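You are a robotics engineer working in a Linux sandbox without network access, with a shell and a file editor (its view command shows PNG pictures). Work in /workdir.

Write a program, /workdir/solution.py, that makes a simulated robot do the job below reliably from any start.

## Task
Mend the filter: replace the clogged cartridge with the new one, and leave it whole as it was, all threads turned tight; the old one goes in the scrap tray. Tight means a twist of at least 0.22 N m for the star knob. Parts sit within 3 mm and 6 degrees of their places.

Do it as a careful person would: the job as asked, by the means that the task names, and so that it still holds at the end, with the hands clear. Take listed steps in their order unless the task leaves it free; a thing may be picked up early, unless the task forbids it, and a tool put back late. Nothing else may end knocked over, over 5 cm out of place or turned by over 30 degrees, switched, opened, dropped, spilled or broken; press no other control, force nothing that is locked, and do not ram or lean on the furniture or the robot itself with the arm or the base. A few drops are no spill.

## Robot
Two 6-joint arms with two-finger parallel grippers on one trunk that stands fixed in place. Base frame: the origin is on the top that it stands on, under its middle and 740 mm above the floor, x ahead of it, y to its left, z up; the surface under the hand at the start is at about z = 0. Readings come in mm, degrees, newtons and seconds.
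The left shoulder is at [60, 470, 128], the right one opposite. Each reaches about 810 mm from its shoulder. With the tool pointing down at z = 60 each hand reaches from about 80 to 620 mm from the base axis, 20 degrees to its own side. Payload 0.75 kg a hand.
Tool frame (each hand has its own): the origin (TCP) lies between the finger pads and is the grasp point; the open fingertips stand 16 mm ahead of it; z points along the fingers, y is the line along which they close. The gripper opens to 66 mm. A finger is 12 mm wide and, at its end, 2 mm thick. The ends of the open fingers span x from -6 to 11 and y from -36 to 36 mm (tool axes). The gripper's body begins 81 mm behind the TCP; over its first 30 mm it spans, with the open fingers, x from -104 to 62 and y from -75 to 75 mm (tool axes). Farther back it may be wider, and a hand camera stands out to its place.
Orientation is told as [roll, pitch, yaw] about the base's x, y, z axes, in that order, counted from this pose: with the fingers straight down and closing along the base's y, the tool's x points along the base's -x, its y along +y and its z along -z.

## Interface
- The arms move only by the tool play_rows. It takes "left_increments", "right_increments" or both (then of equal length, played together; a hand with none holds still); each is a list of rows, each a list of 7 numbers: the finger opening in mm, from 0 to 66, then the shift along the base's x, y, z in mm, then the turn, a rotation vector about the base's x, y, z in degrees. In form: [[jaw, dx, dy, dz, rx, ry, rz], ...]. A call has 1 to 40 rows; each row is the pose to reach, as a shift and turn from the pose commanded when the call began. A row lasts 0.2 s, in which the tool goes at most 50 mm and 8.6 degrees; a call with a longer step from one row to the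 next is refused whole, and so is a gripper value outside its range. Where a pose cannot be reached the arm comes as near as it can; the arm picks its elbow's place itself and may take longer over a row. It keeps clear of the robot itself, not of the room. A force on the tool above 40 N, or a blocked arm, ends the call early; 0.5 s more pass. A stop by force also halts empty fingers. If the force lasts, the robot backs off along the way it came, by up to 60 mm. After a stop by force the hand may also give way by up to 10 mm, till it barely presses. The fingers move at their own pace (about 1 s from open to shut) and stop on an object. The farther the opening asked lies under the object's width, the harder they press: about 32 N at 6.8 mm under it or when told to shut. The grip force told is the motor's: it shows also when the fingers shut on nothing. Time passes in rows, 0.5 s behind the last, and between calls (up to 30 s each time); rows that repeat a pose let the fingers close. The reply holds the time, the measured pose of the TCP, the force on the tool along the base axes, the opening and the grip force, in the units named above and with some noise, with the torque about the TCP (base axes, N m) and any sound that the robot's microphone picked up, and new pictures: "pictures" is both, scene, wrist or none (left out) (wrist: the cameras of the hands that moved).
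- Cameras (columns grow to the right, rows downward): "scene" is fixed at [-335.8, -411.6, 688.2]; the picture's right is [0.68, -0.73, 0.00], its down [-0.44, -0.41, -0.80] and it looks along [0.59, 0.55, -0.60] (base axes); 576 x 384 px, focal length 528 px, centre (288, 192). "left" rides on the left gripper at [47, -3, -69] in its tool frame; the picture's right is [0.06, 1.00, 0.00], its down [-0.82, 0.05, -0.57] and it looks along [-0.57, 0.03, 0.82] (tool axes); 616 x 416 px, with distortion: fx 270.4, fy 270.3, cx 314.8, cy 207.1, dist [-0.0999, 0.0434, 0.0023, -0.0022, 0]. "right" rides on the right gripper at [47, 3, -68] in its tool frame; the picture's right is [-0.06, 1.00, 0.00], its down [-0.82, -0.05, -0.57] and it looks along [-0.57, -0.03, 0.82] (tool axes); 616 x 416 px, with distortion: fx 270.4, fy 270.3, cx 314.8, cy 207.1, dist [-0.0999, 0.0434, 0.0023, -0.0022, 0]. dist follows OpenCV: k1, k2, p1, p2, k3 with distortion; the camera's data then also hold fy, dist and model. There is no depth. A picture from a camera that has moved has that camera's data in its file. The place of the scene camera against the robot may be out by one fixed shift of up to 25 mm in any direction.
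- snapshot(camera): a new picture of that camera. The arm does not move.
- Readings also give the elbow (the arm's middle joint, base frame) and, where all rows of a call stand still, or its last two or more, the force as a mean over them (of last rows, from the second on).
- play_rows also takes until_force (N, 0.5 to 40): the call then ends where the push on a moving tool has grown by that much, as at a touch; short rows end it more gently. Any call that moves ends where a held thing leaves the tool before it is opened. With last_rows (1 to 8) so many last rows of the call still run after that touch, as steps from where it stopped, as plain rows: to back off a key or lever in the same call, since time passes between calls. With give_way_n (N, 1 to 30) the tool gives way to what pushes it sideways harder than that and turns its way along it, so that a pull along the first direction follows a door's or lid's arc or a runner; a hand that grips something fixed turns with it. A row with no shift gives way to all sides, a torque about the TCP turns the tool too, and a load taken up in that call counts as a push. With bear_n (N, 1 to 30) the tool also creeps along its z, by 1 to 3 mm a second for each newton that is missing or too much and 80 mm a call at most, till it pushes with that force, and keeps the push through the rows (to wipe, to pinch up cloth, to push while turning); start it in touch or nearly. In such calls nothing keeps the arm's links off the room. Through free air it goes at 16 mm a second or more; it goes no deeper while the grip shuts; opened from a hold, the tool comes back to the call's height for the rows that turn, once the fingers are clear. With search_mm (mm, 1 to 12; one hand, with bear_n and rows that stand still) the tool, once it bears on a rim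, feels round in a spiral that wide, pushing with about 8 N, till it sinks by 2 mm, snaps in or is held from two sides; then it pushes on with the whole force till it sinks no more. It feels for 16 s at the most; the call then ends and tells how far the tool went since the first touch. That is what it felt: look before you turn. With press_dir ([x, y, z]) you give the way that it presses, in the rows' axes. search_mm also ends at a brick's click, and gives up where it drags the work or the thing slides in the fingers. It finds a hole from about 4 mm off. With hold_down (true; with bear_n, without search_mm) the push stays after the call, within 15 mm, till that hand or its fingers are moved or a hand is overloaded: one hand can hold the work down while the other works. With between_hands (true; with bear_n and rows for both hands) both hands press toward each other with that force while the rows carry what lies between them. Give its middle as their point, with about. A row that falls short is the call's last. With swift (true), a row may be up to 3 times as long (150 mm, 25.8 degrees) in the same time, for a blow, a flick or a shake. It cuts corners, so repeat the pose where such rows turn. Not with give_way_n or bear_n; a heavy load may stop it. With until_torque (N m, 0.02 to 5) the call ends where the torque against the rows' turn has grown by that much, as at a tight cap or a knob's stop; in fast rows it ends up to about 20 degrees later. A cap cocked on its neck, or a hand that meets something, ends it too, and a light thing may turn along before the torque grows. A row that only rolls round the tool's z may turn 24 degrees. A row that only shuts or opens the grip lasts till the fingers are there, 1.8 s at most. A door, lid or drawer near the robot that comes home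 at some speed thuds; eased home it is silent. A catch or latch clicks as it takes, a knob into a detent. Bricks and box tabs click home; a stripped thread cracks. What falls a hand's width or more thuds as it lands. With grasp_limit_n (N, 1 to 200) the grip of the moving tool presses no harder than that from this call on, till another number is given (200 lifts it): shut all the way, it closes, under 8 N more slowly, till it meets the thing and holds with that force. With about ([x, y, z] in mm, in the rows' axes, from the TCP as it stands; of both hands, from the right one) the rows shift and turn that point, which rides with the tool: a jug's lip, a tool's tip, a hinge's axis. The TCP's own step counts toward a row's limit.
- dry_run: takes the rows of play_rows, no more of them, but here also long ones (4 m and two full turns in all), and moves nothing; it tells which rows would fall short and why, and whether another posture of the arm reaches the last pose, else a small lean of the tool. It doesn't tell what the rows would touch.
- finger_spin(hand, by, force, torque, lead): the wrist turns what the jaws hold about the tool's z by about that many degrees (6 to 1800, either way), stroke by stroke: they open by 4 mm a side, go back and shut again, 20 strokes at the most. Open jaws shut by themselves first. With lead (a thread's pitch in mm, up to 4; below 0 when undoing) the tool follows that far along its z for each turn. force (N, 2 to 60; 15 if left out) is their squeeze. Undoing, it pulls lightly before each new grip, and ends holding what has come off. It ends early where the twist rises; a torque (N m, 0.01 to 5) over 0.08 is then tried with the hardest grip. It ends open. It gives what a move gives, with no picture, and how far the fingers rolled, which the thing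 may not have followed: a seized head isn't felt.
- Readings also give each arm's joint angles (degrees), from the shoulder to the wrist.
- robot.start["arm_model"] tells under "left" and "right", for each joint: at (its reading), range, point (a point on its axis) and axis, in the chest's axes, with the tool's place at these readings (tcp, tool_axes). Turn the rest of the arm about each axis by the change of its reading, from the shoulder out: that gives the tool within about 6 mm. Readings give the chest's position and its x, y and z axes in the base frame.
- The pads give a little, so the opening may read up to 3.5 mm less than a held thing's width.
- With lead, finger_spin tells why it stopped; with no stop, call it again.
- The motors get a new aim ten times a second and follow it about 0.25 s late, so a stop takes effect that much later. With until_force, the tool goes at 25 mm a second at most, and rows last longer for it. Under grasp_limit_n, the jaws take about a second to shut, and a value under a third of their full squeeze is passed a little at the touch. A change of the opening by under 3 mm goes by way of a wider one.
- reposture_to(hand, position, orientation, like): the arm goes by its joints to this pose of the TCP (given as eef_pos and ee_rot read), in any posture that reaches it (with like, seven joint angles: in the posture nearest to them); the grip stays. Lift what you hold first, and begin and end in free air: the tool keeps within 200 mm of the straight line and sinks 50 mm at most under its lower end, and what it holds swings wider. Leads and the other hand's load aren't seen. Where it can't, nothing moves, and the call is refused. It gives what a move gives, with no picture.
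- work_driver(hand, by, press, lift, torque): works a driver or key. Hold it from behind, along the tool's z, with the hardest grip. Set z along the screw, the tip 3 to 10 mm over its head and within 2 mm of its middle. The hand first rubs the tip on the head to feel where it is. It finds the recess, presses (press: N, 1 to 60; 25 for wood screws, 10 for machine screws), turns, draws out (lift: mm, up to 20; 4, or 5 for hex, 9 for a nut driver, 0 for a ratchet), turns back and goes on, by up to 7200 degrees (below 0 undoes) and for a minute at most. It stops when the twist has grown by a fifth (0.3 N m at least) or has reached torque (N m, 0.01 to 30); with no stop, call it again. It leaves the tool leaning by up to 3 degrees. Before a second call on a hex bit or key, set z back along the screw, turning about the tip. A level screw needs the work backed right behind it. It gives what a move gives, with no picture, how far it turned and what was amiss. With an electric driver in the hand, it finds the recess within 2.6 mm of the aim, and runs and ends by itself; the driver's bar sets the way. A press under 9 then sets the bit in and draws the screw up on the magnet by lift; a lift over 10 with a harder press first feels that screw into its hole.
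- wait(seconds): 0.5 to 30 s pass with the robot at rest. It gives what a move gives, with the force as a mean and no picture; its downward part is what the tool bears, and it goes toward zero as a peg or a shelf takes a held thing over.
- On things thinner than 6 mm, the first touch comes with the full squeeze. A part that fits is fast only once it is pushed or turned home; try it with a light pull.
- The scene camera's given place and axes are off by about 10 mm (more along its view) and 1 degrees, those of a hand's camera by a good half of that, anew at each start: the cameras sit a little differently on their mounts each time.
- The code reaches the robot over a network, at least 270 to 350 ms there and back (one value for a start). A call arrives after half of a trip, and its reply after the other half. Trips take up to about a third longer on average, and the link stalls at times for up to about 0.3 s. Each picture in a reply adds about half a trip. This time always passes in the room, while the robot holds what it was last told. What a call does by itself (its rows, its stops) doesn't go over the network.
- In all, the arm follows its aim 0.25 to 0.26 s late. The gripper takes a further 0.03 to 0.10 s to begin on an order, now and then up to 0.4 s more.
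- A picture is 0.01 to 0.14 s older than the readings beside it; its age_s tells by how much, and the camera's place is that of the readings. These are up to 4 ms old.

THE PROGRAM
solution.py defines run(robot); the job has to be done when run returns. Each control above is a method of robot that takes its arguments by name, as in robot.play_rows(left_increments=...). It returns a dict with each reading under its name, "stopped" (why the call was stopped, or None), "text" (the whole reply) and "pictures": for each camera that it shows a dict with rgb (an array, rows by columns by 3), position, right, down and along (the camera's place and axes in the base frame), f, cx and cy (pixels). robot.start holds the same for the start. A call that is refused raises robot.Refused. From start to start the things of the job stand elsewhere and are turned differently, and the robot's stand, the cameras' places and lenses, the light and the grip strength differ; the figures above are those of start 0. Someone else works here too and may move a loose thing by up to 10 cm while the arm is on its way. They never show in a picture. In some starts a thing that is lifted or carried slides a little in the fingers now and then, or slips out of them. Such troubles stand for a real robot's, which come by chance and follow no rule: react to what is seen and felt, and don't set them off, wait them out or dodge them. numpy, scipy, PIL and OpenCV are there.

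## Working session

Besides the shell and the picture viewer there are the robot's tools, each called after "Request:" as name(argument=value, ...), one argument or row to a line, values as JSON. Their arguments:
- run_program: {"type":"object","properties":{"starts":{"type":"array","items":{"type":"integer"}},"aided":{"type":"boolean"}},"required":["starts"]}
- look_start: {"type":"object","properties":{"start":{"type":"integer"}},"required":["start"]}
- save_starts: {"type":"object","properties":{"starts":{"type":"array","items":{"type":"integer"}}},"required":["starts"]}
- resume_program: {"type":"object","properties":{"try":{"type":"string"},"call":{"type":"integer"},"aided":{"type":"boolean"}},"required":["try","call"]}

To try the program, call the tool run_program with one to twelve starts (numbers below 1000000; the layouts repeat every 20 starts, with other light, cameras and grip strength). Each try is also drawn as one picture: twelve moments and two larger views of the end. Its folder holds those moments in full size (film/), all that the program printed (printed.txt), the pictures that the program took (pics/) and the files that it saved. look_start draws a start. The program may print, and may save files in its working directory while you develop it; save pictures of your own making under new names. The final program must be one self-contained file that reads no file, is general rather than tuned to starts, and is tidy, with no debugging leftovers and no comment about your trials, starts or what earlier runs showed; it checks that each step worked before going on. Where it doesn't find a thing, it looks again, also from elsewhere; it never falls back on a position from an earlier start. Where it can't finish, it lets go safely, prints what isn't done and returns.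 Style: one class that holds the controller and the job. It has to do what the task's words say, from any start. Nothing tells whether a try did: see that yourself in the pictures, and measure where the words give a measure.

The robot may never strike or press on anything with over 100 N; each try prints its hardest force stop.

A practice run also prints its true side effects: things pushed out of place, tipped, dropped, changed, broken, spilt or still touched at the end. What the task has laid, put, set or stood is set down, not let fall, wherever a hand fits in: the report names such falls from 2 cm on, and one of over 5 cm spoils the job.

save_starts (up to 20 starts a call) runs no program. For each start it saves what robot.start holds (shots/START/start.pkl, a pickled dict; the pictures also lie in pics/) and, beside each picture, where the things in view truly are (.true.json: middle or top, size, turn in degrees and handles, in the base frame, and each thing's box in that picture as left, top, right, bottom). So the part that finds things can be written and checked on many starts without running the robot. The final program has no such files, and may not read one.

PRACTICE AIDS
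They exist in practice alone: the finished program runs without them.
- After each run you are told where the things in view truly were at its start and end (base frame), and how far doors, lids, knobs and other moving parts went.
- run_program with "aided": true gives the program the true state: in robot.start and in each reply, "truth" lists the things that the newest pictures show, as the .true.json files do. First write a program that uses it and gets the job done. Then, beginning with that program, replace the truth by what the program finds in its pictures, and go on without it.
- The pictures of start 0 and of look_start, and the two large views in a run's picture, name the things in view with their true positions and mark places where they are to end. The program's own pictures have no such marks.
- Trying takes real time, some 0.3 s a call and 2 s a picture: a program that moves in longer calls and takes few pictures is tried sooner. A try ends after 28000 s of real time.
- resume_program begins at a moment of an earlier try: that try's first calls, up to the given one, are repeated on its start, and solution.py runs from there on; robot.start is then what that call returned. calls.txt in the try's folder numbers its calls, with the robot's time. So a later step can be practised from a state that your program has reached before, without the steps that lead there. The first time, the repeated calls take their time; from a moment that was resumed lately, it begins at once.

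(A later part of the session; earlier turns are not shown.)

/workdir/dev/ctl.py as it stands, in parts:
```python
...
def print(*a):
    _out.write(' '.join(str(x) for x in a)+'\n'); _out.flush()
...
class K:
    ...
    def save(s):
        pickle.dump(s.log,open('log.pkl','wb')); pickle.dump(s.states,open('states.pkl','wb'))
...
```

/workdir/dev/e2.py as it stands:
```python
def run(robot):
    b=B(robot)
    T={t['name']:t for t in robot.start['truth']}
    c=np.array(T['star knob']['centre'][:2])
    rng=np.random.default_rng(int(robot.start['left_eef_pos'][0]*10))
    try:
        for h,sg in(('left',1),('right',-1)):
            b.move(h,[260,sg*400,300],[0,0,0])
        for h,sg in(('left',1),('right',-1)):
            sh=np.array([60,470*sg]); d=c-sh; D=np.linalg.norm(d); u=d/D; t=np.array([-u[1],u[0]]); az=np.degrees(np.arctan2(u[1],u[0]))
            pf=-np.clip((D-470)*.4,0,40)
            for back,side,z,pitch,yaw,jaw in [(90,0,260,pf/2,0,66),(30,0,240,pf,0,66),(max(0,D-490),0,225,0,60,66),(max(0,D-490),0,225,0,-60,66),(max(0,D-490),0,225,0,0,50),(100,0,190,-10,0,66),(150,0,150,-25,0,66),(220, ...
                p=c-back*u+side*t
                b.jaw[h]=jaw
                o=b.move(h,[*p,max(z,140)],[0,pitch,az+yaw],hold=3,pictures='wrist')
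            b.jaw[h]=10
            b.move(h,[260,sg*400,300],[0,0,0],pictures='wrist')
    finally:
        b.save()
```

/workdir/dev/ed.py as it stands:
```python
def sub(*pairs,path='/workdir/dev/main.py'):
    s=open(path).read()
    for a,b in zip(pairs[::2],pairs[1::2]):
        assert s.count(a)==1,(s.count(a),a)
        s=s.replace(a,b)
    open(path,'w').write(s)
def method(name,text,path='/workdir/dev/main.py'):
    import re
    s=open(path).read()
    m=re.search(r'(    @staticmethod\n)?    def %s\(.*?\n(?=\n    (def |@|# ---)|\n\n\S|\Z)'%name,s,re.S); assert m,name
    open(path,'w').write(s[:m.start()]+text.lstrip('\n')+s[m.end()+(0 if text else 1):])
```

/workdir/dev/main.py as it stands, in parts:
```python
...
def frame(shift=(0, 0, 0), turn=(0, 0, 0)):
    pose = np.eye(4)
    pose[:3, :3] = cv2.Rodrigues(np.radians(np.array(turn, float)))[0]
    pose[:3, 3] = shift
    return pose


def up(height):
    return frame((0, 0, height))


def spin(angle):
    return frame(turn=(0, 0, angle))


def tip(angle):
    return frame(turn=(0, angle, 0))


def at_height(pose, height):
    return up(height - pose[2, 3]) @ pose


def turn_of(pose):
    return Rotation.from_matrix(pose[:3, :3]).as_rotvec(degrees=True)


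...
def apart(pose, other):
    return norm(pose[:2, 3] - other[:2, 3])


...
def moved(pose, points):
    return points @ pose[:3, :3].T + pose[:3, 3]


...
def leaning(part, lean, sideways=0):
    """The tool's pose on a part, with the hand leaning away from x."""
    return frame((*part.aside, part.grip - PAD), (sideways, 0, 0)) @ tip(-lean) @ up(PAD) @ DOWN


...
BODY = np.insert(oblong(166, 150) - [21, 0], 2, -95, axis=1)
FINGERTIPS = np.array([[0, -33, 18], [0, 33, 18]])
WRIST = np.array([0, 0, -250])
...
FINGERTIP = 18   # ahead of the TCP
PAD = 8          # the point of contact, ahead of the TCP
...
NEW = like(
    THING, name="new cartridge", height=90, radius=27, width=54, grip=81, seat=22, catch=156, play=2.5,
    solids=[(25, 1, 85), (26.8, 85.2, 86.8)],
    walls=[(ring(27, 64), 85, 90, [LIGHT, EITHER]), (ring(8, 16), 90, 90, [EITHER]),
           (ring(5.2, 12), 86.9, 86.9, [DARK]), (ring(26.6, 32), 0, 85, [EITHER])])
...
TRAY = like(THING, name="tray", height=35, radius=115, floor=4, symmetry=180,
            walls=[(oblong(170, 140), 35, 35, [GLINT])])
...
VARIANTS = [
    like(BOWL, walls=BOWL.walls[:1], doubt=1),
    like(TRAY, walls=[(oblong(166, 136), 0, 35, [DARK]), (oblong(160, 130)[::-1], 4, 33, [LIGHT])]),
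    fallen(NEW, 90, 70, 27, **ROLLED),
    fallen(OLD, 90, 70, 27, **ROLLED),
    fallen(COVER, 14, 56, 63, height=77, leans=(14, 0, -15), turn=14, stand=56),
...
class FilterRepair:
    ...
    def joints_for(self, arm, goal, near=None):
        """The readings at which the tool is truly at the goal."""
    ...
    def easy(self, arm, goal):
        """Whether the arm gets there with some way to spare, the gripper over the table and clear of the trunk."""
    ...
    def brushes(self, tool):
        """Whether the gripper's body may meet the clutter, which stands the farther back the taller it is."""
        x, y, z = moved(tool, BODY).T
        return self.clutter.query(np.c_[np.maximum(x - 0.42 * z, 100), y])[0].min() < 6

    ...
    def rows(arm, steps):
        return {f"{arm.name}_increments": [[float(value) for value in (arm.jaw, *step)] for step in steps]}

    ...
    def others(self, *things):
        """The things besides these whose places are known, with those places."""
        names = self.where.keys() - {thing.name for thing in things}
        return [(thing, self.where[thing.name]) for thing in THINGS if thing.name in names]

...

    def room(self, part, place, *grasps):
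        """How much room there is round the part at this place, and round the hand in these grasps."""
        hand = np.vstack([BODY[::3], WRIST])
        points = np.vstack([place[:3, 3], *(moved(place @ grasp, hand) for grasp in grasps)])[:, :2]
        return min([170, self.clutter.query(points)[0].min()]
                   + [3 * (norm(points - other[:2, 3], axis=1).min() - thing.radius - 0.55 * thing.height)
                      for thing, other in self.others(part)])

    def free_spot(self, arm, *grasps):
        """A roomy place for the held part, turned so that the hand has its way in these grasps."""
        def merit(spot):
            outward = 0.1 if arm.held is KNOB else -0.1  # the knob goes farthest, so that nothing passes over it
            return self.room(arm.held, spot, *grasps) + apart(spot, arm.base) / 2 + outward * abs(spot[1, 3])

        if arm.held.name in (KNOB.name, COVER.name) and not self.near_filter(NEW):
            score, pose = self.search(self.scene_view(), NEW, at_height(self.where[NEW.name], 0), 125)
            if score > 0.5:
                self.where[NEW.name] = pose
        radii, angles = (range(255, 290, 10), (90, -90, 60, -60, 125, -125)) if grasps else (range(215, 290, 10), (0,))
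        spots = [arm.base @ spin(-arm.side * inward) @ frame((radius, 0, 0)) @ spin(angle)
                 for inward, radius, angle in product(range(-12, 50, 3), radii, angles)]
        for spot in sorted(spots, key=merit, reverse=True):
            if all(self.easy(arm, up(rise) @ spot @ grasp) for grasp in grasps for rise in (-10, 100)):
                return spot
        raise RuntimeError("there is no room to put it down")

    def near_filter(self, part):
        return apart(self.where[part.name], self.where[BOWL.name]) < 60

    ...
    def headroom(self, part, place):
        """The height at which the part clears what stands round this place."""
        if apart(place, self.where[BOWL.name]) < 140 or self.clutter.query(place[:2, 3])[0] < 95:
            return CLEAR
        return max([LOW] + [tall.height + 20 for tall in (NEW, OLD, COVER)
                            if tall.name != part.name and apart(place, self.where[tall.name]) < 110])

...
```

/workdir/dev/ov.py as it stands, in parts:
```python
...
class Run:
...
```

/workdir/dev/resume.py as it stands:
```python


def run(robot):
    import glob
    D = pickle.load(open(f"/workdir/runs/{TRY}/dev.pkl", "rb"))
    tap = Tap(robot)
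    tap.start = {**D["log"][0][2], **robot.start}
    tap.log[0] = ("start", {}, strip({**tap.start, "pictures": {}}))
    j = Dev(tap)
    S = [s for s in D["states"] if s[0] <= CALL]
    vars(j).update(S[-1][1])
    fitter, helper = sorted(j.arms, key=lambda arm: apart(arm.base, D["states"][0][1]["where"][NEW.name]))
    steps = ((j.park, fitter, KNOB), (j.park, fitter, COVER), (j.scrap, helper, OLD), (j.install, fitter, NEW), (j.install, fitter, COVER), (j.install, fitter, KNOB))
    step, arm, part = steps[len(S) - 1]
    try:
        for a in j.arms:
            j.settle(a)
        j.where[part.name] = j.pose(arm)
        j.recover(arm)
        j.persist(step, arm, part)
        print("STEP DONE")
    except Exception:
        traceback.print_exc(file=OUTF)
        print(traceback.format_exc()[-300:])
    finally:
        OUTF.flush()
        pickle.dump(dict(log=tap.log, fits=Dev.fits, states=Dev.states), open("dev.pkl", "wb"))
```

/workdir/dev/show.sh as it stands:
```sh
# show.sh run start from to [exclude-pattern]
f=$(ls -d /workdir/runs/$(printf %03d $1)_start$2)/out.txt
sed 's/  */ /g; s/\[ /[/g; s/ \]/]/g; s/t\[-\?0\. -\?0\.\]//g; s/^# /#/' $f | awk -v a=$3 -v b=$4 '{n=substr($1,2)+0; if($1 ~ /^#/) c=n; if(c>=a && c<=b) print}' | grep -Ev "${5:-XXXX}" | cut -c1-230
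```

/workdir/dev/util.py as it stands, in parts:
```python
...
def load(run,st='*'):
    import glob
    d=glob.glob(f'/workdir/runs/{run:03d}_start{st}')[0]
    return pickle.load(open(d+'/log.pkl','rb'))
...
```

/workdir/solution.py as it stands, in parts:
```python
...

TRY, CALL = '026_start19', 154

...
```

View /workdir/runs/034_start19/film.png

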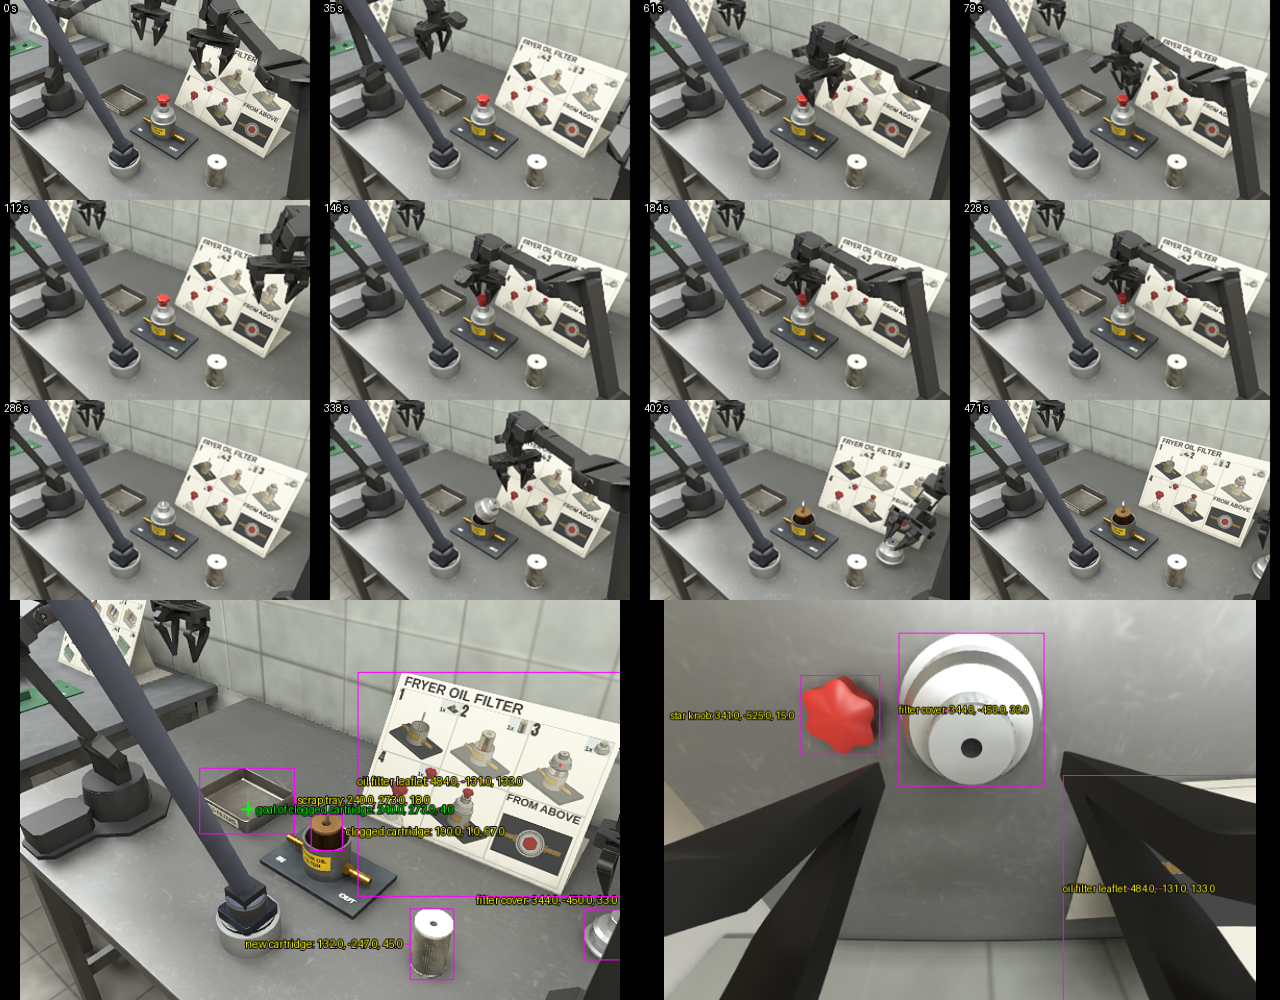

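```bash
cd /workdir/dev; cat > t33.py <<'E'
from ov import *
R=Run(34,19); j=R.j; vars(j).update(R.states[-1][1]); arm=j.arms[1]
part=[v for v in VARIANTS if v.turn==40][0]; arm.held=part
print({k:v[:3,3] for k,v in j.where.items()}, arm.base[:3,3]); print(arm.limits)
grasp=leaning(part,0); grasps=up(part.stand) @ tip(part.turn) @ up(PAD - part.grip) @ grasp, grasp
spots=[(i,r,a,arm.base @ spin(-arm.side * i) @ frame((r, 0, 0)) @ spin(a)) for i,r,a in product(range(-12,50,3),range(255,290,10),(90,-90,60,-60,125,-125))]
L=[]
for i,r,a,s in spots:
    room=j.room(part,s,*grasps); L.append((room+r/2-0.1*abs(s[1,3]),room,i,r,a,s))
L.sort(key=lambda x:-x[0])
for m,room,i,r,a,s in L[:25]:
    print(f'{m:.0f} room {room:.0f}',i,r,a,s[:2,3],[bool(j.easy(arm,up(h)@s@g)) for g in grasps for h in (-10,100)],[bool(j.brushes(s@g)) for g in grasps])
im=np.zeros((800,700,3),np.uint8)
for x,y in j.clutter.data: cv2.circle(im,(int(x),int(100-y)),2,(255,255,255),-1)
for k,v in j.where.items(): cv2.circle(im,(int(v[0,3]),int(100-v[1,3])),20,(255,0,0),1)
s=frame((281.4,-290.6,0))@spin(-21)
for x,y,z in moved(s@grasps[0],np.vstack([BODY,WRIST])): cv2.circle(im,(int(x),int(100-y)),2,(0,255,0),-1)
Image.fromarray(im).save('/tmp/a.png')
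E
python t33.py
```

```text
{'filter': array([196.2,  -4.4,   0.5]), 'new cartridge': array([ 141.2, -251.3,   -0.5]), 'tray': array([232.6, 269.9,  -5.1]), 'clogged cartridge': array([196.2,  -4.1,   0. ]), 'cover': array([228. , -98.5, 237.3]), 'knob': array([ 338.7, -529.3,    0. ])} [  59.9 -470.     0. ]
[[-175.  175.]
 [-104.   70.]
 [   2.  178.]
 [-175.  175.]
 [-105.  126.]
 [-175.  175.]]
115 room 1 39 285 -60 [ 281.4 -290.6] [True, True, True, True] [True, True]
113 room 1 36 285 -60 [ 290.5 -302.5] [True, True, True, True] [True, True]
112 room 1 33 285 60 [ 298.9 -314.8] [True, True, True, True] [True, False]
112 room 2 30 285 -60 [ 306.7 -327.5] [True, True, True, True] [True, True]
112 room 1 33 285 -125 [ 298.9 -314.8] [True, True, True, True] [False, False]
112 room 1 33 285 -90 [ 298.9 -314.8] [True, True, True, True] [True, True]
112 room 1 33 285 -60 [ 298.9 -314.8] [True, True, True, True] [True, True]
110 room 1 30 285 -90 [ 306.7 -327.5] [True, True, True, True] [True, True]
110 room 1 30 285 -125 [ 306.7 -327.5] [True, True, True, True] [False, True]
110 room 0 30 285 60 [ 306.7 -327.5] [True, True, True, True] [True, True]
109 room 1 39 275 -60 [ 273.6 -296.9] [True, True, True, True] [True, True]
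109 room 0 27 285 60 [ 313.8 -340.6] [True, True, True, True] [True, True]
109 room 2 36 275 -60 [ 282.4 -308.4] [True, True, True, True] [True, True]
109 room 0 27 285 -60 [ 313.8 -340.6] [True, True, True, True] [True, True]
109 room 1 24 285 -60 [ 320.3 -354.1] [True, True, True, True] [True, True]
108 room 1 24 285 60 [ 320.3 -354.1] [True, True, True, True] [True, True]
107 room 2 33 275 -90 [ 290.5 -320.2] [True, True, True, True] [True, True]
107 room 1 21 285 60 [ 326.  -367.9] [True, True, True, True] [True, True]
106 room 0 21 285 -60 [ 326.  -367.9] [True, True, True, True] [True, True]
106 room -2 27 285 -125 [ 313.8 -340.6] [True, True, True, True] [False, True]
106 room 1 33 275 -60 [ 290.5 -320.2] [True, True, True, True] [True, True]
106 room 1 33 275 -125 [ 290.5 -320.2] [True, True, True, True] [False, False]
106 room 2 18 285 90 [ 331.  -381.9] [True, True, True, True] [True, True]
106 room 1 30 275 -125 [ 298.1 -332.5] [True, True, True, True] [False, False]
106 room 1 30 275 60 [ 298.1 -332.5] [True, True, True, True] [True, False]
```

View /tmp/a.png

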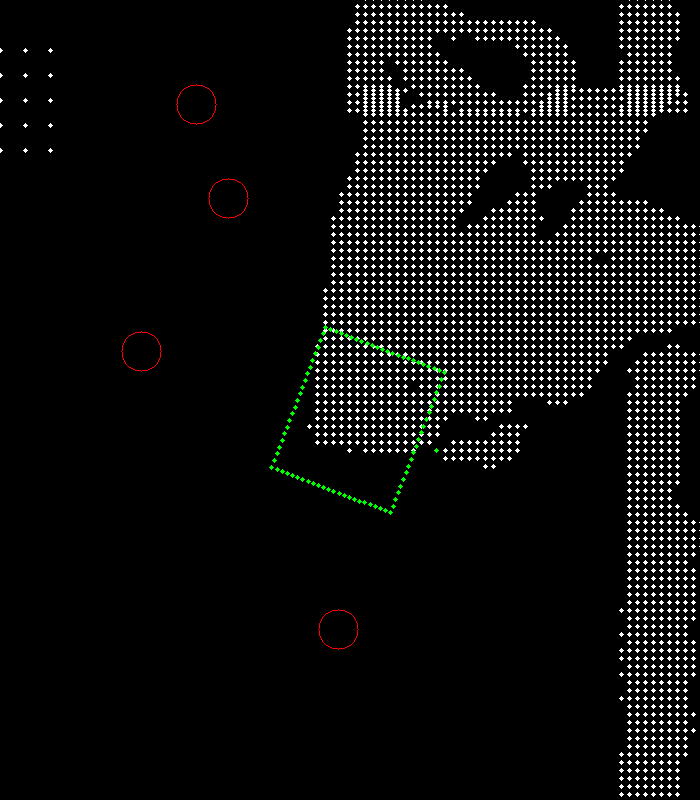

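```bash
cd /workdir/dev; python - <<'E'
from ed import *
method('has_way','''
    def obstructed(self, tool, part):
        """Whether the open hand would meet the table or a thing besides this part."""
        for thing, place in self.others(part):
            x, y, z = (inv(tool) @ at_height(place, thing.height))[:3, 3]
            gap = 30 if thing is TRAY or self.near_filter(thing) else 0  # these may be under the part
            by_finger = z < FINGERTIP and abs(x) < 45 and gap <= abs(y) < 75 - 0.45 * z
            by_body = z < -72 and abs(x + 21) < 105 and abs(y) < 97
            if by_finger or by_body:
                return True
        return moved(tool, FINGERTIPS)[:, 2].min() < 1

    def has_way(self, arm, goal, part):
        """Whether the hand can take the part there, and lift it, without meeting the robot or another thing."""
        if self.obstructed(goal, part):
            return False
        if any(apart(goal, knock) < 20 and norm(turn_of(inv(goal) @ knock)) < 35 for knock in self.knocks):
            return False
        place = self.where[part.name]
        if not all(self.easy(arm, up(rise) @ goal) for rise in (0, 90, self.headroom(part, place) - place[2, 3])):
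            return False
        steps = self.steps(arm, np.linspace(arm.aim, self.joints_for(arm, goal), 20))
        return "fall short" not in self.robot.dry_run(**self.rows(arm, steps))["text"]
''')
method('room','''
    def room(self, part, place, *grasps):
        """How much room there is round the part at this place, and round the hand in these grasps."""
        hand = np.vstack([FINGERTIPS, BODY[::8] / 2, BODY[::3], WRIST])
        points = moved(place, np.vstack([(0, 0, 0), part.lie[:3, 3], *(moved(grasp, hand) for grasp in grasps)]))
        room = min(170, self.clutter.query(points[:, :2])[0].min())
        for thing, other in self.others(part):
            distances = norm(points[points[:, 2] < thing.height + 30, :2] - other[:2, 3], axis=1)
            room = min([room, *3 * (distances - thing.radius - 0.55 * thing.height)])
        return room
''')
sub('''            if all(self.easy(arm, up(rise) @ spot @ grasp) for grasp in grasps for rise in (-10, 100)):
                return spot
''','''            tools = [spot @ grasp for grasp in grasps]
            if any(self.brushes(tool) or self.obstructed(tool, arm.held) for tool in tools):
                continue
            if all(self.easy(arm, up(rise) @ tool) for tool in tools for rise in (-10, 100)):
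                return spot
''')
E
awk 'length>120' main.py
cat > t34.py <<'E'
from ov import *
import time
seen=set()
for run in (28,25,20):
  for d in sorted(glob.glob(f'/workdir/runs/{run:03d}_start*')):
    st=int(d.split('start')[-1])
    if st%20 in seen: continue
    R=Run(run,st); j=R.j
    if len(R.states)<6: continue
    seen.add(st%20); out=[]
    for k,names in ((1,['cover']),(3,['new cartridge']),(0,['knob']),(2,['clogged cartridge'])):
        vars(j).update(R.states[k][1]); fitter,helper=sorted(j.arms,key=lambda arm: apart(arm.base,R.states[0][1]['where'][NEW.name]))
        arm=helper if k==2 else fitter
        j.search=lambda *a:(0,None); j.scene_view=lambda:None
        for part in [v for v in VARIANTS if v.name in names]:
            r=[]
            for lean in part.leans[:2]:
              for flip in (0,180):
                arm.held=part; grasp=leaning(part,lean)@spin(flip)
                grasps=(up(part.stand) @ tip(part.turn) @ up(PAD - part.grip) @ grasp, grasp) if 0<part.turn<=lean+58 else (grasp,leaning(part,part.leans[0]))
                t=time.time()
                try: s=j.free_spot(arm,*grasps); r.append(f'{j.room(part,s,*grasps):.0f}')
                except RuntimeError: r.append('X')
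            out.append(f'{part.name[:3]}{part.turn}:'+','.join(r))
    print(st%20,' '.join(out),f'{time.time()-t:.1f}s',flush=True)
E
timeout 570 python t34.py
```

```text
4 cov14:105,90,90,104 cov40:80,90,80,79 cov59:81,90,69,97 cov100:23,56 new90:-84,-82,-82,-41 kno84:76,76,112,90 kno65:76,99,112,112 kno80:76,77,112,112 clo90:108,131,125,125 0.1s
9 cov14:23,58,41,35 cov40:1,58,1,27 cov59:34,35,34,35 cov100:-20,4 new90:-100,-192,-24,1 kno84:46,44,68,109 kno65:46,74,68,109 kno80:46,46,68,109 clo90:29,75,78,78 0.1s
10 cov14:40,50,50,36 cov40:32,50,37,36 cov59:77,77,77,77 cov100:1,22 new90:11,5,2,2 kno84:56,57,66,108 kno65:57,71,66,108 kno80:56,57,66,108 clo90:36,85,90,90 0.1s
11 cov14:73,91,97,76 cov40:86,91,73,86 cov59:59,58,28,52 cov100:-3,4 new90:0,-13,36,51 kno84:64,65,89,106 kno65:86,75,89,106 kno80:82,73,89,106 clo90:27,63,77,77 0.1s
12 cov14:113,113,116,119 cov40:92,113,110,110 cov59:117,88,49,123 cov100:18,52 new90:-10,-26,-31,-0 kno84:96,96,92,120 kno65:96,96,92,120 kno80:96,96,92,120 clo90:56,108,108,108 0.1s
13 cov14:67,102,85,80 cov40:62,102,51,72 cov59:69,94,51,88 cov100:17,22 new90:-45,-76,0,12 kno84:108,103,119,150 kno65:104,119,119,150 kno80:108,104,119,150 clo90:29,78,94,94 0.1s
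14 cov14:82,90,85,90 cov40:81,89,54,90 cov59:2,23,31,76 cov100:-17,-24 new90:-127,-133,-62,-61 kno84:70,60,93,96 kno65:70,83,93,96 kno80:70,60,93,96 clo90:96,109,114,114 0.1s
15 cov14:70,91,93,72 cov40:80,91,72,80 cov59:73,114,60,80 cov100:2,36 new90:0,3,57,61 kno84:96,96,129,170 kno65:97,132,129,170 kno80:96,99,129,170 clo90:31,71,77,77 0.1s
18 cov14:116,134,125,119 cov40:108,134,95,111 cov59:127,134,125,126 cov100:42,64 new90:-118,-124,21,13 kno84:158,167,170,170 kno65:161,170,170,170 kno80:158,159,170,170 clo90:75,82,111,117 0.1s
19 cov14:23,53,38,32 cov40:1,53,1,26 cov59:39,39,39,39 cov100:-12,4 new90:-39,-62,-0,19 kno84:50,43,69,111 kno65:50,75,69,111 kno80:50,48,69,111 clo90:56,87,88,88 0.1s
8 cov14:40,63,63,57 cov40:41,63,26,50 cov59:43,59,31,36 cov100:5,1 new90:-83,-62,0,1 kno84:78,67,106,148 kno65:78,113,106,148 kno80:78,77,106,148 clo90:21,57,67,67 0.1s
16 cov14:96,116,113,96 cov40:102,116,103,102 cov59:120,136,98,136 cov100:28,75 new90:-14,-14,11,16 kno84:129,129,162,170 kno65:130,165,162,170 kno80:129,132,162,170 clo90:83,100,115,131 0.1s
17 cov14:116,138,146,126 cov40:107,131,121,118 cov59:142,146,150,146 cov100:66,104 new90:38,38,71,87 kno84:122,125,133,147 kno65:122,133,133,147 kno80:122,127,133,147 clo90:42,65,85,85 0.1s
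0 cov14:111,134,136,115 cov40:118,134,110,106 cov59:97,89,65,92 cov100:2,46 new90:-83,-84,-78,-45 kno84:152,152,170,170 kno65:153,170,170,170 kno80:152,155,170,170 clo90:67,109,119,117 0.1s
1 cov14:50,33,39,37 cov40:50,32,37,37 cov59:86,86,85,86 cov100:2,21 new90:-15,-125,-2,-2 kno84:72,72,72,113 kno65:73,63,72,113 kno80:72,72,72,113 clo90:64,113,113,113 0.1s
2 cov14:170,170,170,170 cov40:170,170,167,167 cov59:166,170,165,170 cov100:37,141 new90:8,4,42,42 kno84:170,170,170,170 kno65:169,170,170,170 kno80:170,170,170,170 clo90:40,100,105,105 0.1s
3 cov14:97,97,102,84 cov40:97,97,84,93 cov59:73,127,66,98 cov100:2,53 new90:-122,-124,-21,37 kno84:108,115,137,170 kno65:108,144,137,170 kno80:108,109,137,170 clo90:43,82,87,87 0.1s
5 cov14:79,108,102,93 cov40:74,108,59,84 cov59:76,73,69,67 cov100:2,19 new90:-151,-171,-40,-37 kno84:118,116,136,167 kno65:118,143,136,167 kno80:118,118,136,167 clo90:62,90,101,103 0.1s
6 cov14:29,58,49,35 cov40:40,58,41,27 cov59:74,74,74,74 cov100:2,23 new90:7,-11,2,14 kno84:46,46,79,121 kno65:47,82,79,121 kno80:46,48,79,121 clo90:9,58,58,58 0.1s
7 cov14:112,139,125,120 cov40:108,143,91,112 cov59:118,126,119,122 cov100:34,68 new90:-83,-84,-78,-45 kno84:117,128,147,157 kno65:122,127,147,157 kno80:112,129,147,157 clo90:48,47,66,83 0.1s
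```

```bash
cd /workdir/dev; python - <<'E'
from ed import *
sub('''            return self.room(arm.held, spot, *grasps) + apart(spot, arm.base) / 2 + outward * abs(spot[1, 3])
''','''            stretch = abs(apart(spot, arm.base) - 285)
            return self.room(arm.held, spot, *grasps) - stretch / 2 + outward * abs(spot[1, 3])
''','(range(255, 290, 10), (90,','(range(205, 410, 20), (90,')
E
sed -i 's/r.append(f.{j.room(part,s,\*grasps):.0f}.)/r.append(f"{j.room(part,s,*grasps):.0f}@{apart(s,arm.base):.0f}")/; s/for k,names in .*:$/for k,names in ((4,["cover"]),(3,["new cartridge"])):/' t34.py; timeout 570 python t34.py | sed 's/cov14[^ ]* //; s/cov59[^ ]* //'
```

```text
4 cov40:170@205,170@225,170@205,164@225 cov100:67@305,140@205 new90:3@345,2@405,6@345,14@345 0.3s
9 cov40:1@285,58@285,1@285,27@285 cov100:0@285,4@285 new90:5@405,4@405,23@205,34@205 0.2s
10 cov40:79@205,109@205,91@205,89@205 cov100:57@205,70@205 new90:11@285,5@285,63@205,78@205 0.3s
11 cov40:110@225,91@285,122@205,110@225 cov100:70@205,107@205 new90:0@285,-13@285,77@205,89@205 0.2s
12 cov40:170@205,170@205,169@205,170@205 cov100:72@305,129@205 new90:-10@285,2@345,9@325,-0@285 0.3s
13 cov40:62@285,102@285,100@205,72@285 cov100:63@205,89@205 new90:-43@245,-22@205,59@205,12@285 0.2s
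14 cov40:131@205,158@205,135@205,131@205 cov100:38@305,86@245 new90:1@365,1@365,2@345,19@345 0.3s
15 cov40:112@205,91@285,112@205,111@205 cov100:113@205,107@205 new90:0@285,3@285,109@205,109@205 0.3s
18 cov40:108@285,134@285,95@285,111@285 cov100:89@205,116@205 new90:52@365,-4@365,62@205,62@205 0.3s
19 cov40:82@385,53@285,2@285,26@285 cov100:1@285,4@285 new90:-39@285,2@205,-0@285,26@245 0.3s
8 cov40:41@285,63@285,60@225,50@285 cov100:3@285,1@285 new90:-12@205,-21@225,0@265,1@285 0.3s
16 cov40:149@205,116@285,147@205,147@205 cov100:117@205,129@205 new90:88@385,86@385,83@205,87@345 0.2s
17 cov40:149@205,126@285,153@205,118@285 cov100:123@205,145@205 new90:86@345,82@345,71@285,87@285 0.2s
0 cov40:159@205,134@285,158@205,159@205 cov100:55@285,145@205 new90:111@405,111@405,126@405,130@405 0.3s
1 cov40:98@205,122@205,106@205,102@205 cov100:57@205,81@205 new90:-15@285,27@205,51@205,71@205 0.3s
2 cov40:170@285,170@285,167@285,167@285 cov100:138@205,139@285 new90:125@385,125@385,119@345,143@365 0.3s
3 cov40:131@205,131@205,133@205,131@205 cov100:126@205,117@205 new90:56@365,7@345,92@385,37@285 0.3s
5 cov40:74@285,108@285,70@305,84@285 cov100:2@285,62@205 new90:27@365,-22@205,54@385,40@205 0.3s
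6 cov40:87@205,85@205,87@205,87@205 cov100:57@205,70@205 new90:7@285,39@205,86@385,128@405 0.3s
7 cov40:108@285,135@285,91@285,112@285 cov100:52@265,111@205 new90:33@365,21@365,54@365,57@365 0.3s
```

```bash
cd /workdir/dev; python - <<'E'
from ed import *
sub('''        """Whether the gripper's body may meet the clutter, which stands the farther back the taller it is."""
        x, y, z = moved(tool, BODY).T''','''        """Whether the hand may meet the clutter, which stands the farther back the taller it is."""
        x, y, z = moved(tool, np.vstack([BODY, WRIST])).T''')
sub('''    D = pickle.load(open(f"/workdir/runs/{TRY}/dev.pkl", "rb"))
''','''    TRY, CALL, _ = min(CANDS, key=lambda c: norm(np.array(c[2]) - np.r_[robot.start["right_eef_pos"], robot.start["left_eef_pos"]]))
    print(TRY, CALL)
    D = pickle.load(open(f"/workdir/runs/{TRY}/dev.pkl", "rb"))
''',path='resume.py')
import pickle
C=[]
for t,c in (('026_start19',154),('026_start17',433),('029_start76',109),('029_start84',149),('027_start24',127),('026_start11',150),('027_start19',440),('026_start10',113),('029_start85',149)):
    o=pickle.load(open(f'/workdir/runs/{t}/dev.pkl','rb'))['log'][c][2]
    C.append((t,c,[float(v) for v in list(o['right_eef_pos'])+list(o['left_eef_pos'])]))
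open('cands.py','w').write(f'\nCANDS = {C}\n')
E
cat > rs.sh <<'E'
cd /workdir/dev; cat main.py wrap.py cands.py resume.py > /workdir/solution.py && cd /tmp && python -c "
import sys; sys.path.insert(0,'/workdir'); sys.dont_write_bytecode=True; import solution"
E
sh rs.sh
```

```text
(no output)
```

Request:
resume_program(
  try="026_start19",
  call=154,
  aided=true,
)

```text
start 19: the program ran to its end; ended at 467 s after 60 calls; force stops 0; side effects: none; picture: runs/035_start19/film.png
truly, at the start (base frame, mm): new cartridge middle [132.0, -247.0, 45.0], turned -131.0 degrees; filter cover middle [190.0, 0.0, 110.0], turned -90.0 degrees; star knob middle [190.0, 0.0, 157.0], turned -90.0 degrees; filter scrap top [240.0, 273.0, 4.0], turned -91.0 degrees; oil filter leaflet middle [440.0, -128.0, 133.0], turned -98.0 degrees; oil filter bowl middle [190.0, 0.0, 78.0], turned -90.0 degrees; scrap tray middle [240.0, 273.0, 18.0], turned -91.0 degrees
truly, at the end (base frame, mm): new cartridge middle [132.0, -247.0, 45.0], turned -131.0 degrees; filter cover middle [343.0, -451.0, 33.0], turned 72.0 degrees; star knob middle [341.0, -525.0, 15.0], turned -162.0 degrees; clogged cartridge middle [190.0, 1.0, 67.0], turned -91.0 degrees; filter scrap top [240.0, 273.0, 4.0], turned -91.0 degrees; oil filter leaflet middle [440.0, -128.0, 133.0], turned -98.0 degrees; scrap tray middle [240.0, 273.0, 18.0], turned -91.0 degrees
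026_start19 154
STEP DONE
```

Request:
resume_program(
  try="026_start17",
  call=433,
  aided=true,
)

```text
start 17: the program ran to its end; ended at 1154 s after 66 calls; force stops 0; side effects: none; picture: runs/036_start17/film.png
truly, at the start (base frame, mm): new cartridge middle [104.0, -237.0, 45.0], turned 164.0 degrees; filter cover middle [190.0, 0.0, 110.0], turned -90.0 degrees; star knob middle [190.0, 0.0, 157.0], turned -90.0 degrees; filter scrap top [261.0, 259.0, 4.0], turned -87.0 degrees; oil filter bowl middle [190.0, 0.0, 78.0], turned -90.0 degrees; oil filter leaflet middle [473.0, -7.0, 133.0], turned -89.0 degrees; scrap tray middle [261.0, 259.0, 18.0], turned -87.0 degrees
truly, at the end (base frame, mm): filter cover middle [190.0, 1.0, 110.0], turned 114.0 degrees; clogged cartridge middle [262.0, 260.0, 49.0], turned 175.0 degrees; filter scrap top [261.0, 261.0, 4.0], turned -87.0 degrees; oil filter bowl middle [190.0, 0.0, 78.0], turned -90.0 degrees; oil filter leaflet middle [473.0, -7.0, 133.0], turned -89.0 degrees; scrap tray middle [261.0, 261.0, 18.0], turned -87.0 degrees
026_start17 433
STEP DONE
```

Request:
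resume_program(
  try="029_start76",
  call=109,
  aided=true,
)

```text
start 76: the program ran to its end; ended at 776 s after 205 calls; force stops 3, the hardest at 44 N; side effects: none; picture: runs/037_start76/film.png
truly, at the start (base frame, mm): new cartridge middle [157.0, -242.0, 45.0], turned -70.0 degrees; filter cover middle [190.0, 0.0, 110.0], turned -90.0 degrees; star knob middle [190.0, 0.0, 157.0], turned -90.0 degrees; filter scrap top [162.0, 277.0, 4.0], turned -53.0 degrees; oil filter leaflet middle [467.0, -40.0, 133.0], turned -80.0 degrees; oil filter bowl middle [190.0, 0.0, 78.0], turned -90.0 degrees; scrap tray middle [162.0, 277.0, 18.0], turned -53.0 degrees
truly, at the end (base frame, mm): 
029_start76 109
knob: the right arm was stopped: stopped in row 27 (right hand): the force on the tool passed its limit at 40 N (the readings are from after the stop); the commanded pose is now the measured one
knob: the right arm was stopped: stopped in row 9 (right hand): the force on the tool passed its limit at 44 N (the readings are from after the stop); the commanded pose is now the measured one
knob: the right arm was stopped: stopped in row 9 (right hand): the force on the tool passed its limit at 41 N (the readings are from after the stop); the commanded pose is now the measured one
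STEP DONE
```

Request:
resume_program(
  try="029_start84",
  call=149,
  aided=true,
)

```text
start 84: the program ran to its end; ended at 427 s after 54 calls; force stops 0; side effects: none; picture: runs/038_start84/film.png
truly, at the start (base frame, mm): new cartridge middle [169.0, 330.0, 45.0], turned -138.0 degrees; filter cover middle [160.0, 50.0, 110.0], turned 90.0 degrees; star knob middle [160.0, 50.0, 157.0], turned 90.0 degrees; filter scrap top [55.0, -192.0, 4.0], turned 117.0 degrees; oil filter bowl middle [160.0, 50.0, 78.0], turned 90.0 degrees
truly, at the end (base frame, mm): new cartridge middle [169.0, 330.0, 45.0], turned -138.0 degrees; filter cover middle [302.0, 343.0, 33.0], turned -46.0 degrees; clogged cartridge middle [160.0, 50.0, 67.0], turned 90.0 degrees; filter scrap top [55.0, -192.0, 4.0], turned 117.0 degrees; oil filter bowl middle [160.0, 50.0, 78.0], turned 90.0 degrees
029_start84 149
STEP DONE
```

Request:
resume_program(
  try="027_start24",
  call=127,
  aided=true,
)

```text
start 24: the program ran to its end; ended at 490 s after 88 calls; force stops 0; side effects: none; picture: runs/039_start24/film.png
truly, at the start (base frame, mm): new cartridge middle [169.0, 330.0, 45.0], turned -138.0 degrees; filter cover middle [160.0, 50.0, 110.0], turned 90.0 degrees; star knob middle [160.0, 50.0, 157.0], turned 90.0 degrees; oil filter bowl middle [160.0, 50.0, 78.0], turned 90.0 degrees
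truly, at the end (base frame, mm): new cartridge middle [169.0, 330.0, 45.0], turned -138.0 degrees; filter cover middle [160.0, 50.0, 110.0], turned 90.0 degrees; star knob middle [315.0, 530.0, 15.0], turned 101.0 degrees; filter scrap top [55.0, -192.0, 4.0], turned 117.0 degrees
027_start24 127
STEP DONE
```

Request:
resume_program(
  try="026_start11",
  call=150,
  aided=true,
)

```text
start 11: the program ran to its end; ended at 876 s after 101 calls; force stops 0; side effects: none; picture: runs/040_start11/film.png
truly, at the start (base frame, mm): new cartridge middle [266.0, -264.0, 45.0], turned -136.0 degrees; filter cover middle [190.0, 0.0, 110.0], turned -90.0 degrees; star knob middle [190.0, 0.0, 157.0], turned -90.0 degrees; filter scrap top [275.0, 281.0, 4.0], turned -120.0 degrees; oil filter leaflet middle [472.0, -90.0, 133.0], turned -83.0 degrees; oil filter bowl middle [190.0, 0.0, 78.0], turned -90.0 degrees; scrap tray middle [275.0, 281.0, 18.0], turned -120.0 degrees
truly, at the end (base frame, mm): new cartridge middle [343.0, -447.0, 45.0], turned -126.0 degrees; filter cover middle [351.0, -162.0, 34.0], turned -22.0 degrees; star knob middle [335.0, -538.0, 15.0], turned -42.0 degrees; clogged cartridge middle [192.0, -2.0, 67.0], turned -91.0 degrees; filter scrap top [275.0, 281.0, 4.0], turned -120.0 degrees; scrap tray middle [275.0, 281.0, 18.0], turned -120.0 degrees
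026_start11 150
 _ = self.find(arm, part)
               ~~~~~~~~~^^^^^^^^^^^
  File "solution.py", line 1295, in method
    r = getattr(FilterRepair, name)(self, *a, **k)
  File "solution.py", line 756, in find
    raise LookupError(f"the {thing.name} is not to be found")
LookupError: the cover is not to be found
```

Request:
resume_program(
  try="027_start19",
  call=440,
  aided=true,
)

```text
start 19: the program ran to its end; ended at 1065 s after 40 calls; force stops 0; side effects: none; picture: runs/041_start19/film.png
truly, at the start (base frame, mm): new cartridge middle [132.0, -247.0, 45.0], turned -131.0 degrees; filter cover middle [190.0, 0.0, 110.0], turned -90.0 degrees; star knob middle [190.0, 0.0, 157.0], turned -90.0 degrees; filter scrap top [240.0, 273.0, 4.0], turned -91.0 degrees; oil filter leaflet middle [440.0, -128.0, 133.0], turned -98.0 degrees; oil filter bowl middle [190.0, 0.0, 78.0], turned -90.0 degrees; scrap tray middle [240.0, 273.0, 18.0], turned -91.0 degrees
truly, at the end (base frame, mm): filter cover middle [189.0, 0.0, 110.0], turned -73.0 degrees; star knob middle [340.0, -525.0, 15.0], turned 139.0 degrees; clogged cartridge middle [240.0, 271.0, 49.0], turned -4.0 degrees; filter scrap top [240.0, 273.0, 4.0], turned -91.0 degrees; oil filter bowl middle [190.0, 0.0, 78.0], turned -90.0 degrees; oil filter leaflet middle [442.0, -128.0, 133.0], turned -97.0 degrees; scrap tray middle [240.0, 273.0, 18.0], turned -91.0 degrees
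027_start19 440
STEP DONE
```

Request:
resume_program(
  try="026_start10",
  call=113,
  aided=true,
)

```text
start 10: the program ran to its end; ended at 817 s after 219 calls; force stops 0; side effects: none; picture: runs/042_start10/film.png
truly, at the start (base frame, mm): new cartridge middle [40.0, -190.0, 45.0], turned -106.0 degrees; filter cover middle [240.0, -50.0, 110.0], turned -90.0 degrees; star knob middle [240.0, -50.0, 157.0], turned -90.0 degrees; filter scrap top [236.0, 202.0, 4.0], turned -125.0 degrees; oil filter bowl middle [240.0, -50.0, 78.0], turned -90.0 degrees; oil filter leaflet middle [523.0, -164.0, 133.0], turned -103.0 degrees; scrap tray middle [236.0, 202.0, 18.0], turned -125.0 degrees
truly, at the end (base frame, mm): new cartridge middle [40.0, -190.0, 45.0], turned -106.0 degrees; filter cover middle [240.0, -50.0, 110.0], turned -90.0 degrees; star knob middle [335.0, -525.0, 15.0], turned 139.0 degrees; filter scrap top [236.0, 202.0, 4.0], turned -125.0 degrees; scrap tray middle [236.0, 202.0, 18.0], turned -125.0 degrees; oil filter leaflet middle [523.0, -164.0, 133.0], turned -103.0 degrees
026_start10 113
knob: the right arm was stopped: out of reach
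knob: the right arm was stopped: out of reach
knob: the right arm was stopped: out of reach
knob: the right arm was stopped: out of reach
knob: the right arm was stopped: out of reach
STEP DONE
```

```bash
cd /workdir/dev; cp main.py main_v9.py; sh show.sh 37 76 0 140 'has_way.*False|search.*,(120|200)\)|nudge|ease|take\(|RAISED' | grep -B9 -A1 '!!' | cut -c1-200 | head -60; echo; sh show.sh 42 10 0 140 'has_way.*False|search.*,(120|200)\)|nudge|ease|take\(' | grep -B9 'go RAISED\|nudge RAISED' | head -50
```

```text
#10 266s go(right,[153.8 -230.2 205.]b-111) -> [153.8 -230.4 204.4]t[0.1 0.2]b-111 F[1.7 3.6 0.6] Tz 0.00 w 66.0
#12 272s go(right,[169.7 -225.9 205.]b-114) -> [168.9 -224.1 206.5]t[-0. -0.2]b-114 F[-1.1 -3.6 -1.6] Tz -0.01 w 66.0
#14 277s go(right,[154.8 -228.7 205.]b-111) -> [155.5 -228.8 204.5]t[-0. 0.2]b-111 F[0.8 4.4 1.6] Tz -0.03 w 66.0
#16 277s search(knob,[190. -260. 0.]b0,400) -> (0.53,[174.7 -190. -0.1]b40) TRUE [183. -190. 19.]
#17 286s go(right,[151.9 -245.6 300.]b-112) -> [151.4 -246.2 301.6]t[0.1 -0.3]b-112 F[-0.8 -1.6 -3.3] Tz 0.01 w 66.0
#19 297s go(right,[161.8 -226.4 205.]b-113) -> [162. -226.2 204.8]t[-0.1 -0.3]b-113 F[-0.3 -0.4 2.2] Tz -0.02 w 66.0
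#21 297s has_way(right,[165.8 -187.3 23.7]t[-39.6 -4.6]b157,knob) -> True
#21 297s set_right(right,knob,knob,42,0,[-5.4 -1.5 24.7]t[-38.3 -11.]b167)
#21 297s approach(right,knob,0,[-5.4 -1.5 24.7]t[-38.3 -11.]b167)
 !! #22 stopped=stopped in row 27 (right hand): the force on the tool passed its limit at 40 N (the readings are from after the stop); the commanded pose is now the measured one heard=None
#23 309s recover(right)
--
#29 318s go(left,[279.9 470. 290.]b180) -> [280.5 470.7 291.4]t[-0.2 -0.2]b-180 F[-3.5 -0.3 -2.1] Tz -0.04 w 66.0
#29 318s park(right,knob)
#29 318s pick_up(right,knob)
#29 318s find(right,knob)
#30 324s go(right,[154.9 -228.5 205.]b-111) -> [154.1 -227.9 204.1]t[-0. -0.2]b-111 F[0.4 4.2 1.7] Tz 0.00 w 66.0
#32 324s has_way(right,[165.5 -188.1 24.3]t[-39.6 -4.9]b-22,knob) -> True
#32 324s set_right(right,knob,knob,42,0,[-5.4 -1.5 24.7]t[-38.3 -11.]b-13)
#32 324s approach(right,knob,0,[-5.4 -1.5 24.7]t[-38.3 -11.]b-13)
#33 335s go(right,[165.5 -188.1 201.]t[-39.6 -4.9]b-22) -> [165.2 -187.7 200.4]t[-39.3 -4.7]b-22 F[-1.3 4.7 0.3] Tz -0.12 w 66.0
 !! #34 stopped=stopped in row 9 (right hand): the force on the tool passed its limit at 44 N (the readings are from after the stop); the commanded pose is now the measured one heard=None
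#35 339s recover(right)
--
#39 346s go(right,[172.3 -169.5 205.]t[-41.7 -9.]b-17) -> [171.8 -170. 205.]t[-41.4 -8.9]b-17 F[0.2 0.8 -2.5] Tz 0.10 w 66.0
#40 347s park(right,knob)
#40 347s pick_up(right,knob)
#40 347s find(right,knob)
#41 355s go(right,[154.5 -229.3 205.]b-111) -> [154.4 -230.6 204.7]t[0.2 0.3]b-111 F[1.6 3.7 1.8] Tz 0.02 w 66.0
#43 355s has_way(right,[165. -188.2 25.1]t[-39.7 -4.2]b-23,knob) -> True
#43 355s set_right(right,knob,knob,42,0,[-5.4 -1.5 24.7]t[-38.3 -11.]b-13)
#43 355s approach(right,knob,0,[-5.4 -1.5 24.7]t[-38.3 -11.]b-13)
#44 366s go(right,[165. -188.2 201.]t[-39.7 -4.2]b-23) -> [164.1 -188.6 199.9]t[-39.4 -4.1]b-23 F[-0.6 4.5 0.9] Tz -0.12 w 66.0
 !! #45 stopped=stopped in row 9 (right hand): the force on the tool passed its limit at 41 N (the readings are from after the stop); the commanded pose is now the measured one heard=None
#46 369s recover(right)

#49 380s set_jaws(right,0) -> [313.9 -521.3 33.]t[-31.3 21.7]b145 F[1.3 -1.3 0.1] Tz 0.12 w 21.8
#50 383s go(right,[313.9 -521.3 83.1]t[-31.3 21.7]b145) -> [314.4 -520.4 82.6]t[-31.1 21.8]b145 F[0.5 0. -4.9] Tz 0.13 w 22.1
#51 383s search(new cartridge,[53. -197.6 0.]t[0.1 -0.2]b5,125) -> (0.75,[53.1 -197.5 -0.6]t[0.1 -0.3]b6) TRUE [40. -190. 45.]
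#51 383s free_spot(right,[5.4 0. 25.9]t[38.3 -0.]b180,[-5.4 0. 34.9]t[-38.3 -0.]b180) -> [260.4 -512.8 0.]b113
#52 389s go(right,[254. -515.5 83.1]t[-37.2 -8.5]b-167) -> [253.8 -514.6 82.6]t[-36.9 -8.4]b-167 F[3.2 -2.6 0.] Tz -0.06 w 21.4
#53 396s go(right,[262.5 -517.7 84.9]t[15. -35.3]b-67) -> [262.2 -518.9 84.8]t[15.1 -35.]b-67 F[-3.3 2.2 0.5] Tz -0.03 w 21.4
#54 403s go(right,[258.3 -507.9 75.9]t[-15. 35.3]b-67) -> [259.1 -507.7 74.9]t[-14.7 35.3]b-67 F[3.6 1.4 -0.4] Tz -0.09 w 21.4
#54 403s lower(right,[258.3 -507.9 25.9]t[-15. 35.3]b-67,25)
#55 406s go(right,[258.3 -507.9 48.9]t[-15. 35.3]b-67) -> [258.3 -506.1 49.]t[-15.3 35.]b-67 F[0.8 0.2 2.2] Tz -0.14 w 21.4
#57 409s go RAISED RuntimeError the right arm was stopped: out of reach
--
#78 457s go(left,[279.9 469.8 290.]b180) -> [281.8 469.4 291.3]t[-0.4 0.1]b-180 F[-1.6 -0.7 -1.7] Tz 0.00 w 65.9
#78 457s park(right,knob)
#78 457s pick_up(right,knob)
#78 457s find(right,knob)
#79 461s go(right,[213.8 -299.3 205.]b-132) -> [214.6 -299.7 205.9]t[-0.3 -0.1]b-132 F[-1.5 -3.1 -3.2] Tz 0.00 w 65.9
#81 461s has_way(right,[248.8 -270.4 31.8]t[-9.7 -38.7]b47,knob) -> True
#81 461s set_right(right,knob,knob,42,0,[-5.4 -1.5 34.7]t[-38.3 -11.]b-13)
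#81 461s approach(right,knob,0,[-5.4 -1.5 34.7]t[-38.3 -11.]b-13)
#83 474s go(right,[248.8 -270.4 201.]t[-9.7 -38.7]b47) -> [249.4 -271.5 200.5]t[-10. -38.6]b47 F[3.1 2.1 1.4] Tz -0.07 w 65.9
#85 478s go RAISED RuntimeError the right arm was stopped: out of reach
--
#104 525s go(right,[249.5 -270.8 205.]t[-9. -38.6]b48) -> [248.7 -271.9 205.1]t[-9. -38.5]b48 F[1. 0.6 -1.9] Tz 0.04 w 65.9
#105 526s park(right,knob)
#105 526s pick_up(right,knob)
#105 526s find(right,knob)
#107 538s go(right,[218.4 -297.1 205.]b-132) -> [219.2 -296.5 206.8]t[-0.1 0.]b-132 F[-1.5 -1.4 -1.2] Tz 0.04 w 65.9
#109 538s has_way(right,[248.3 -270.6 32.5]t[-9.5 -38.7]b47,knob) -> True
#109 538s set_right(right,knob,knob,42,0,[-5.4 -1.5 34.7]t[-38.3 -11.]b-13)
#109 538s approach(right,knob,0,[-5.4 -1.5 34.7]t[-38.3 -11.]b-13)
REFUSED reposture_to it found no way there; nothing moved
#111 550s go RAISED RuntimeError the right arm was stopped: out of reach
--
#115 559s go(right,[247.7 -270.6 205.]t[-8.6 -39.]b51) -> [247.8 -270.4 206.8]t[-8.7 -38.9]b51 F[0.6 1.2 -3.7] Tz -0.12 w 65.9
#116 560s park(right,knob)
#116 560s pick_up(right,knob)
#116 560s find(right,knob)
#118 572s go(right,[219.1 -298.2 205.]b-133) -> [220.2 -298.2 205.6]t[-0.1 -0.1]b-133 F[-0.8 -2.2 -2.] Tz -0.03 w 65.9
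#120 572s has_way(right,[248.6 -270.5 32.3]t[-9.5 -38.7]b47,knob) -> True
#120 572s set_right(right,knob,knob,42,0,[-5.4 -1.5 34.7]t[-38.3 -11.]b-13)
#120 572s approach(right,knob,0,[-5.4 -1.5 34.7]t[-38.3 -11.]b-13)
REFUSED reposture_to it found no way there; nothing moved
#122 584s go RAISED RuntimeError the right arm was stopped: out of reach
```

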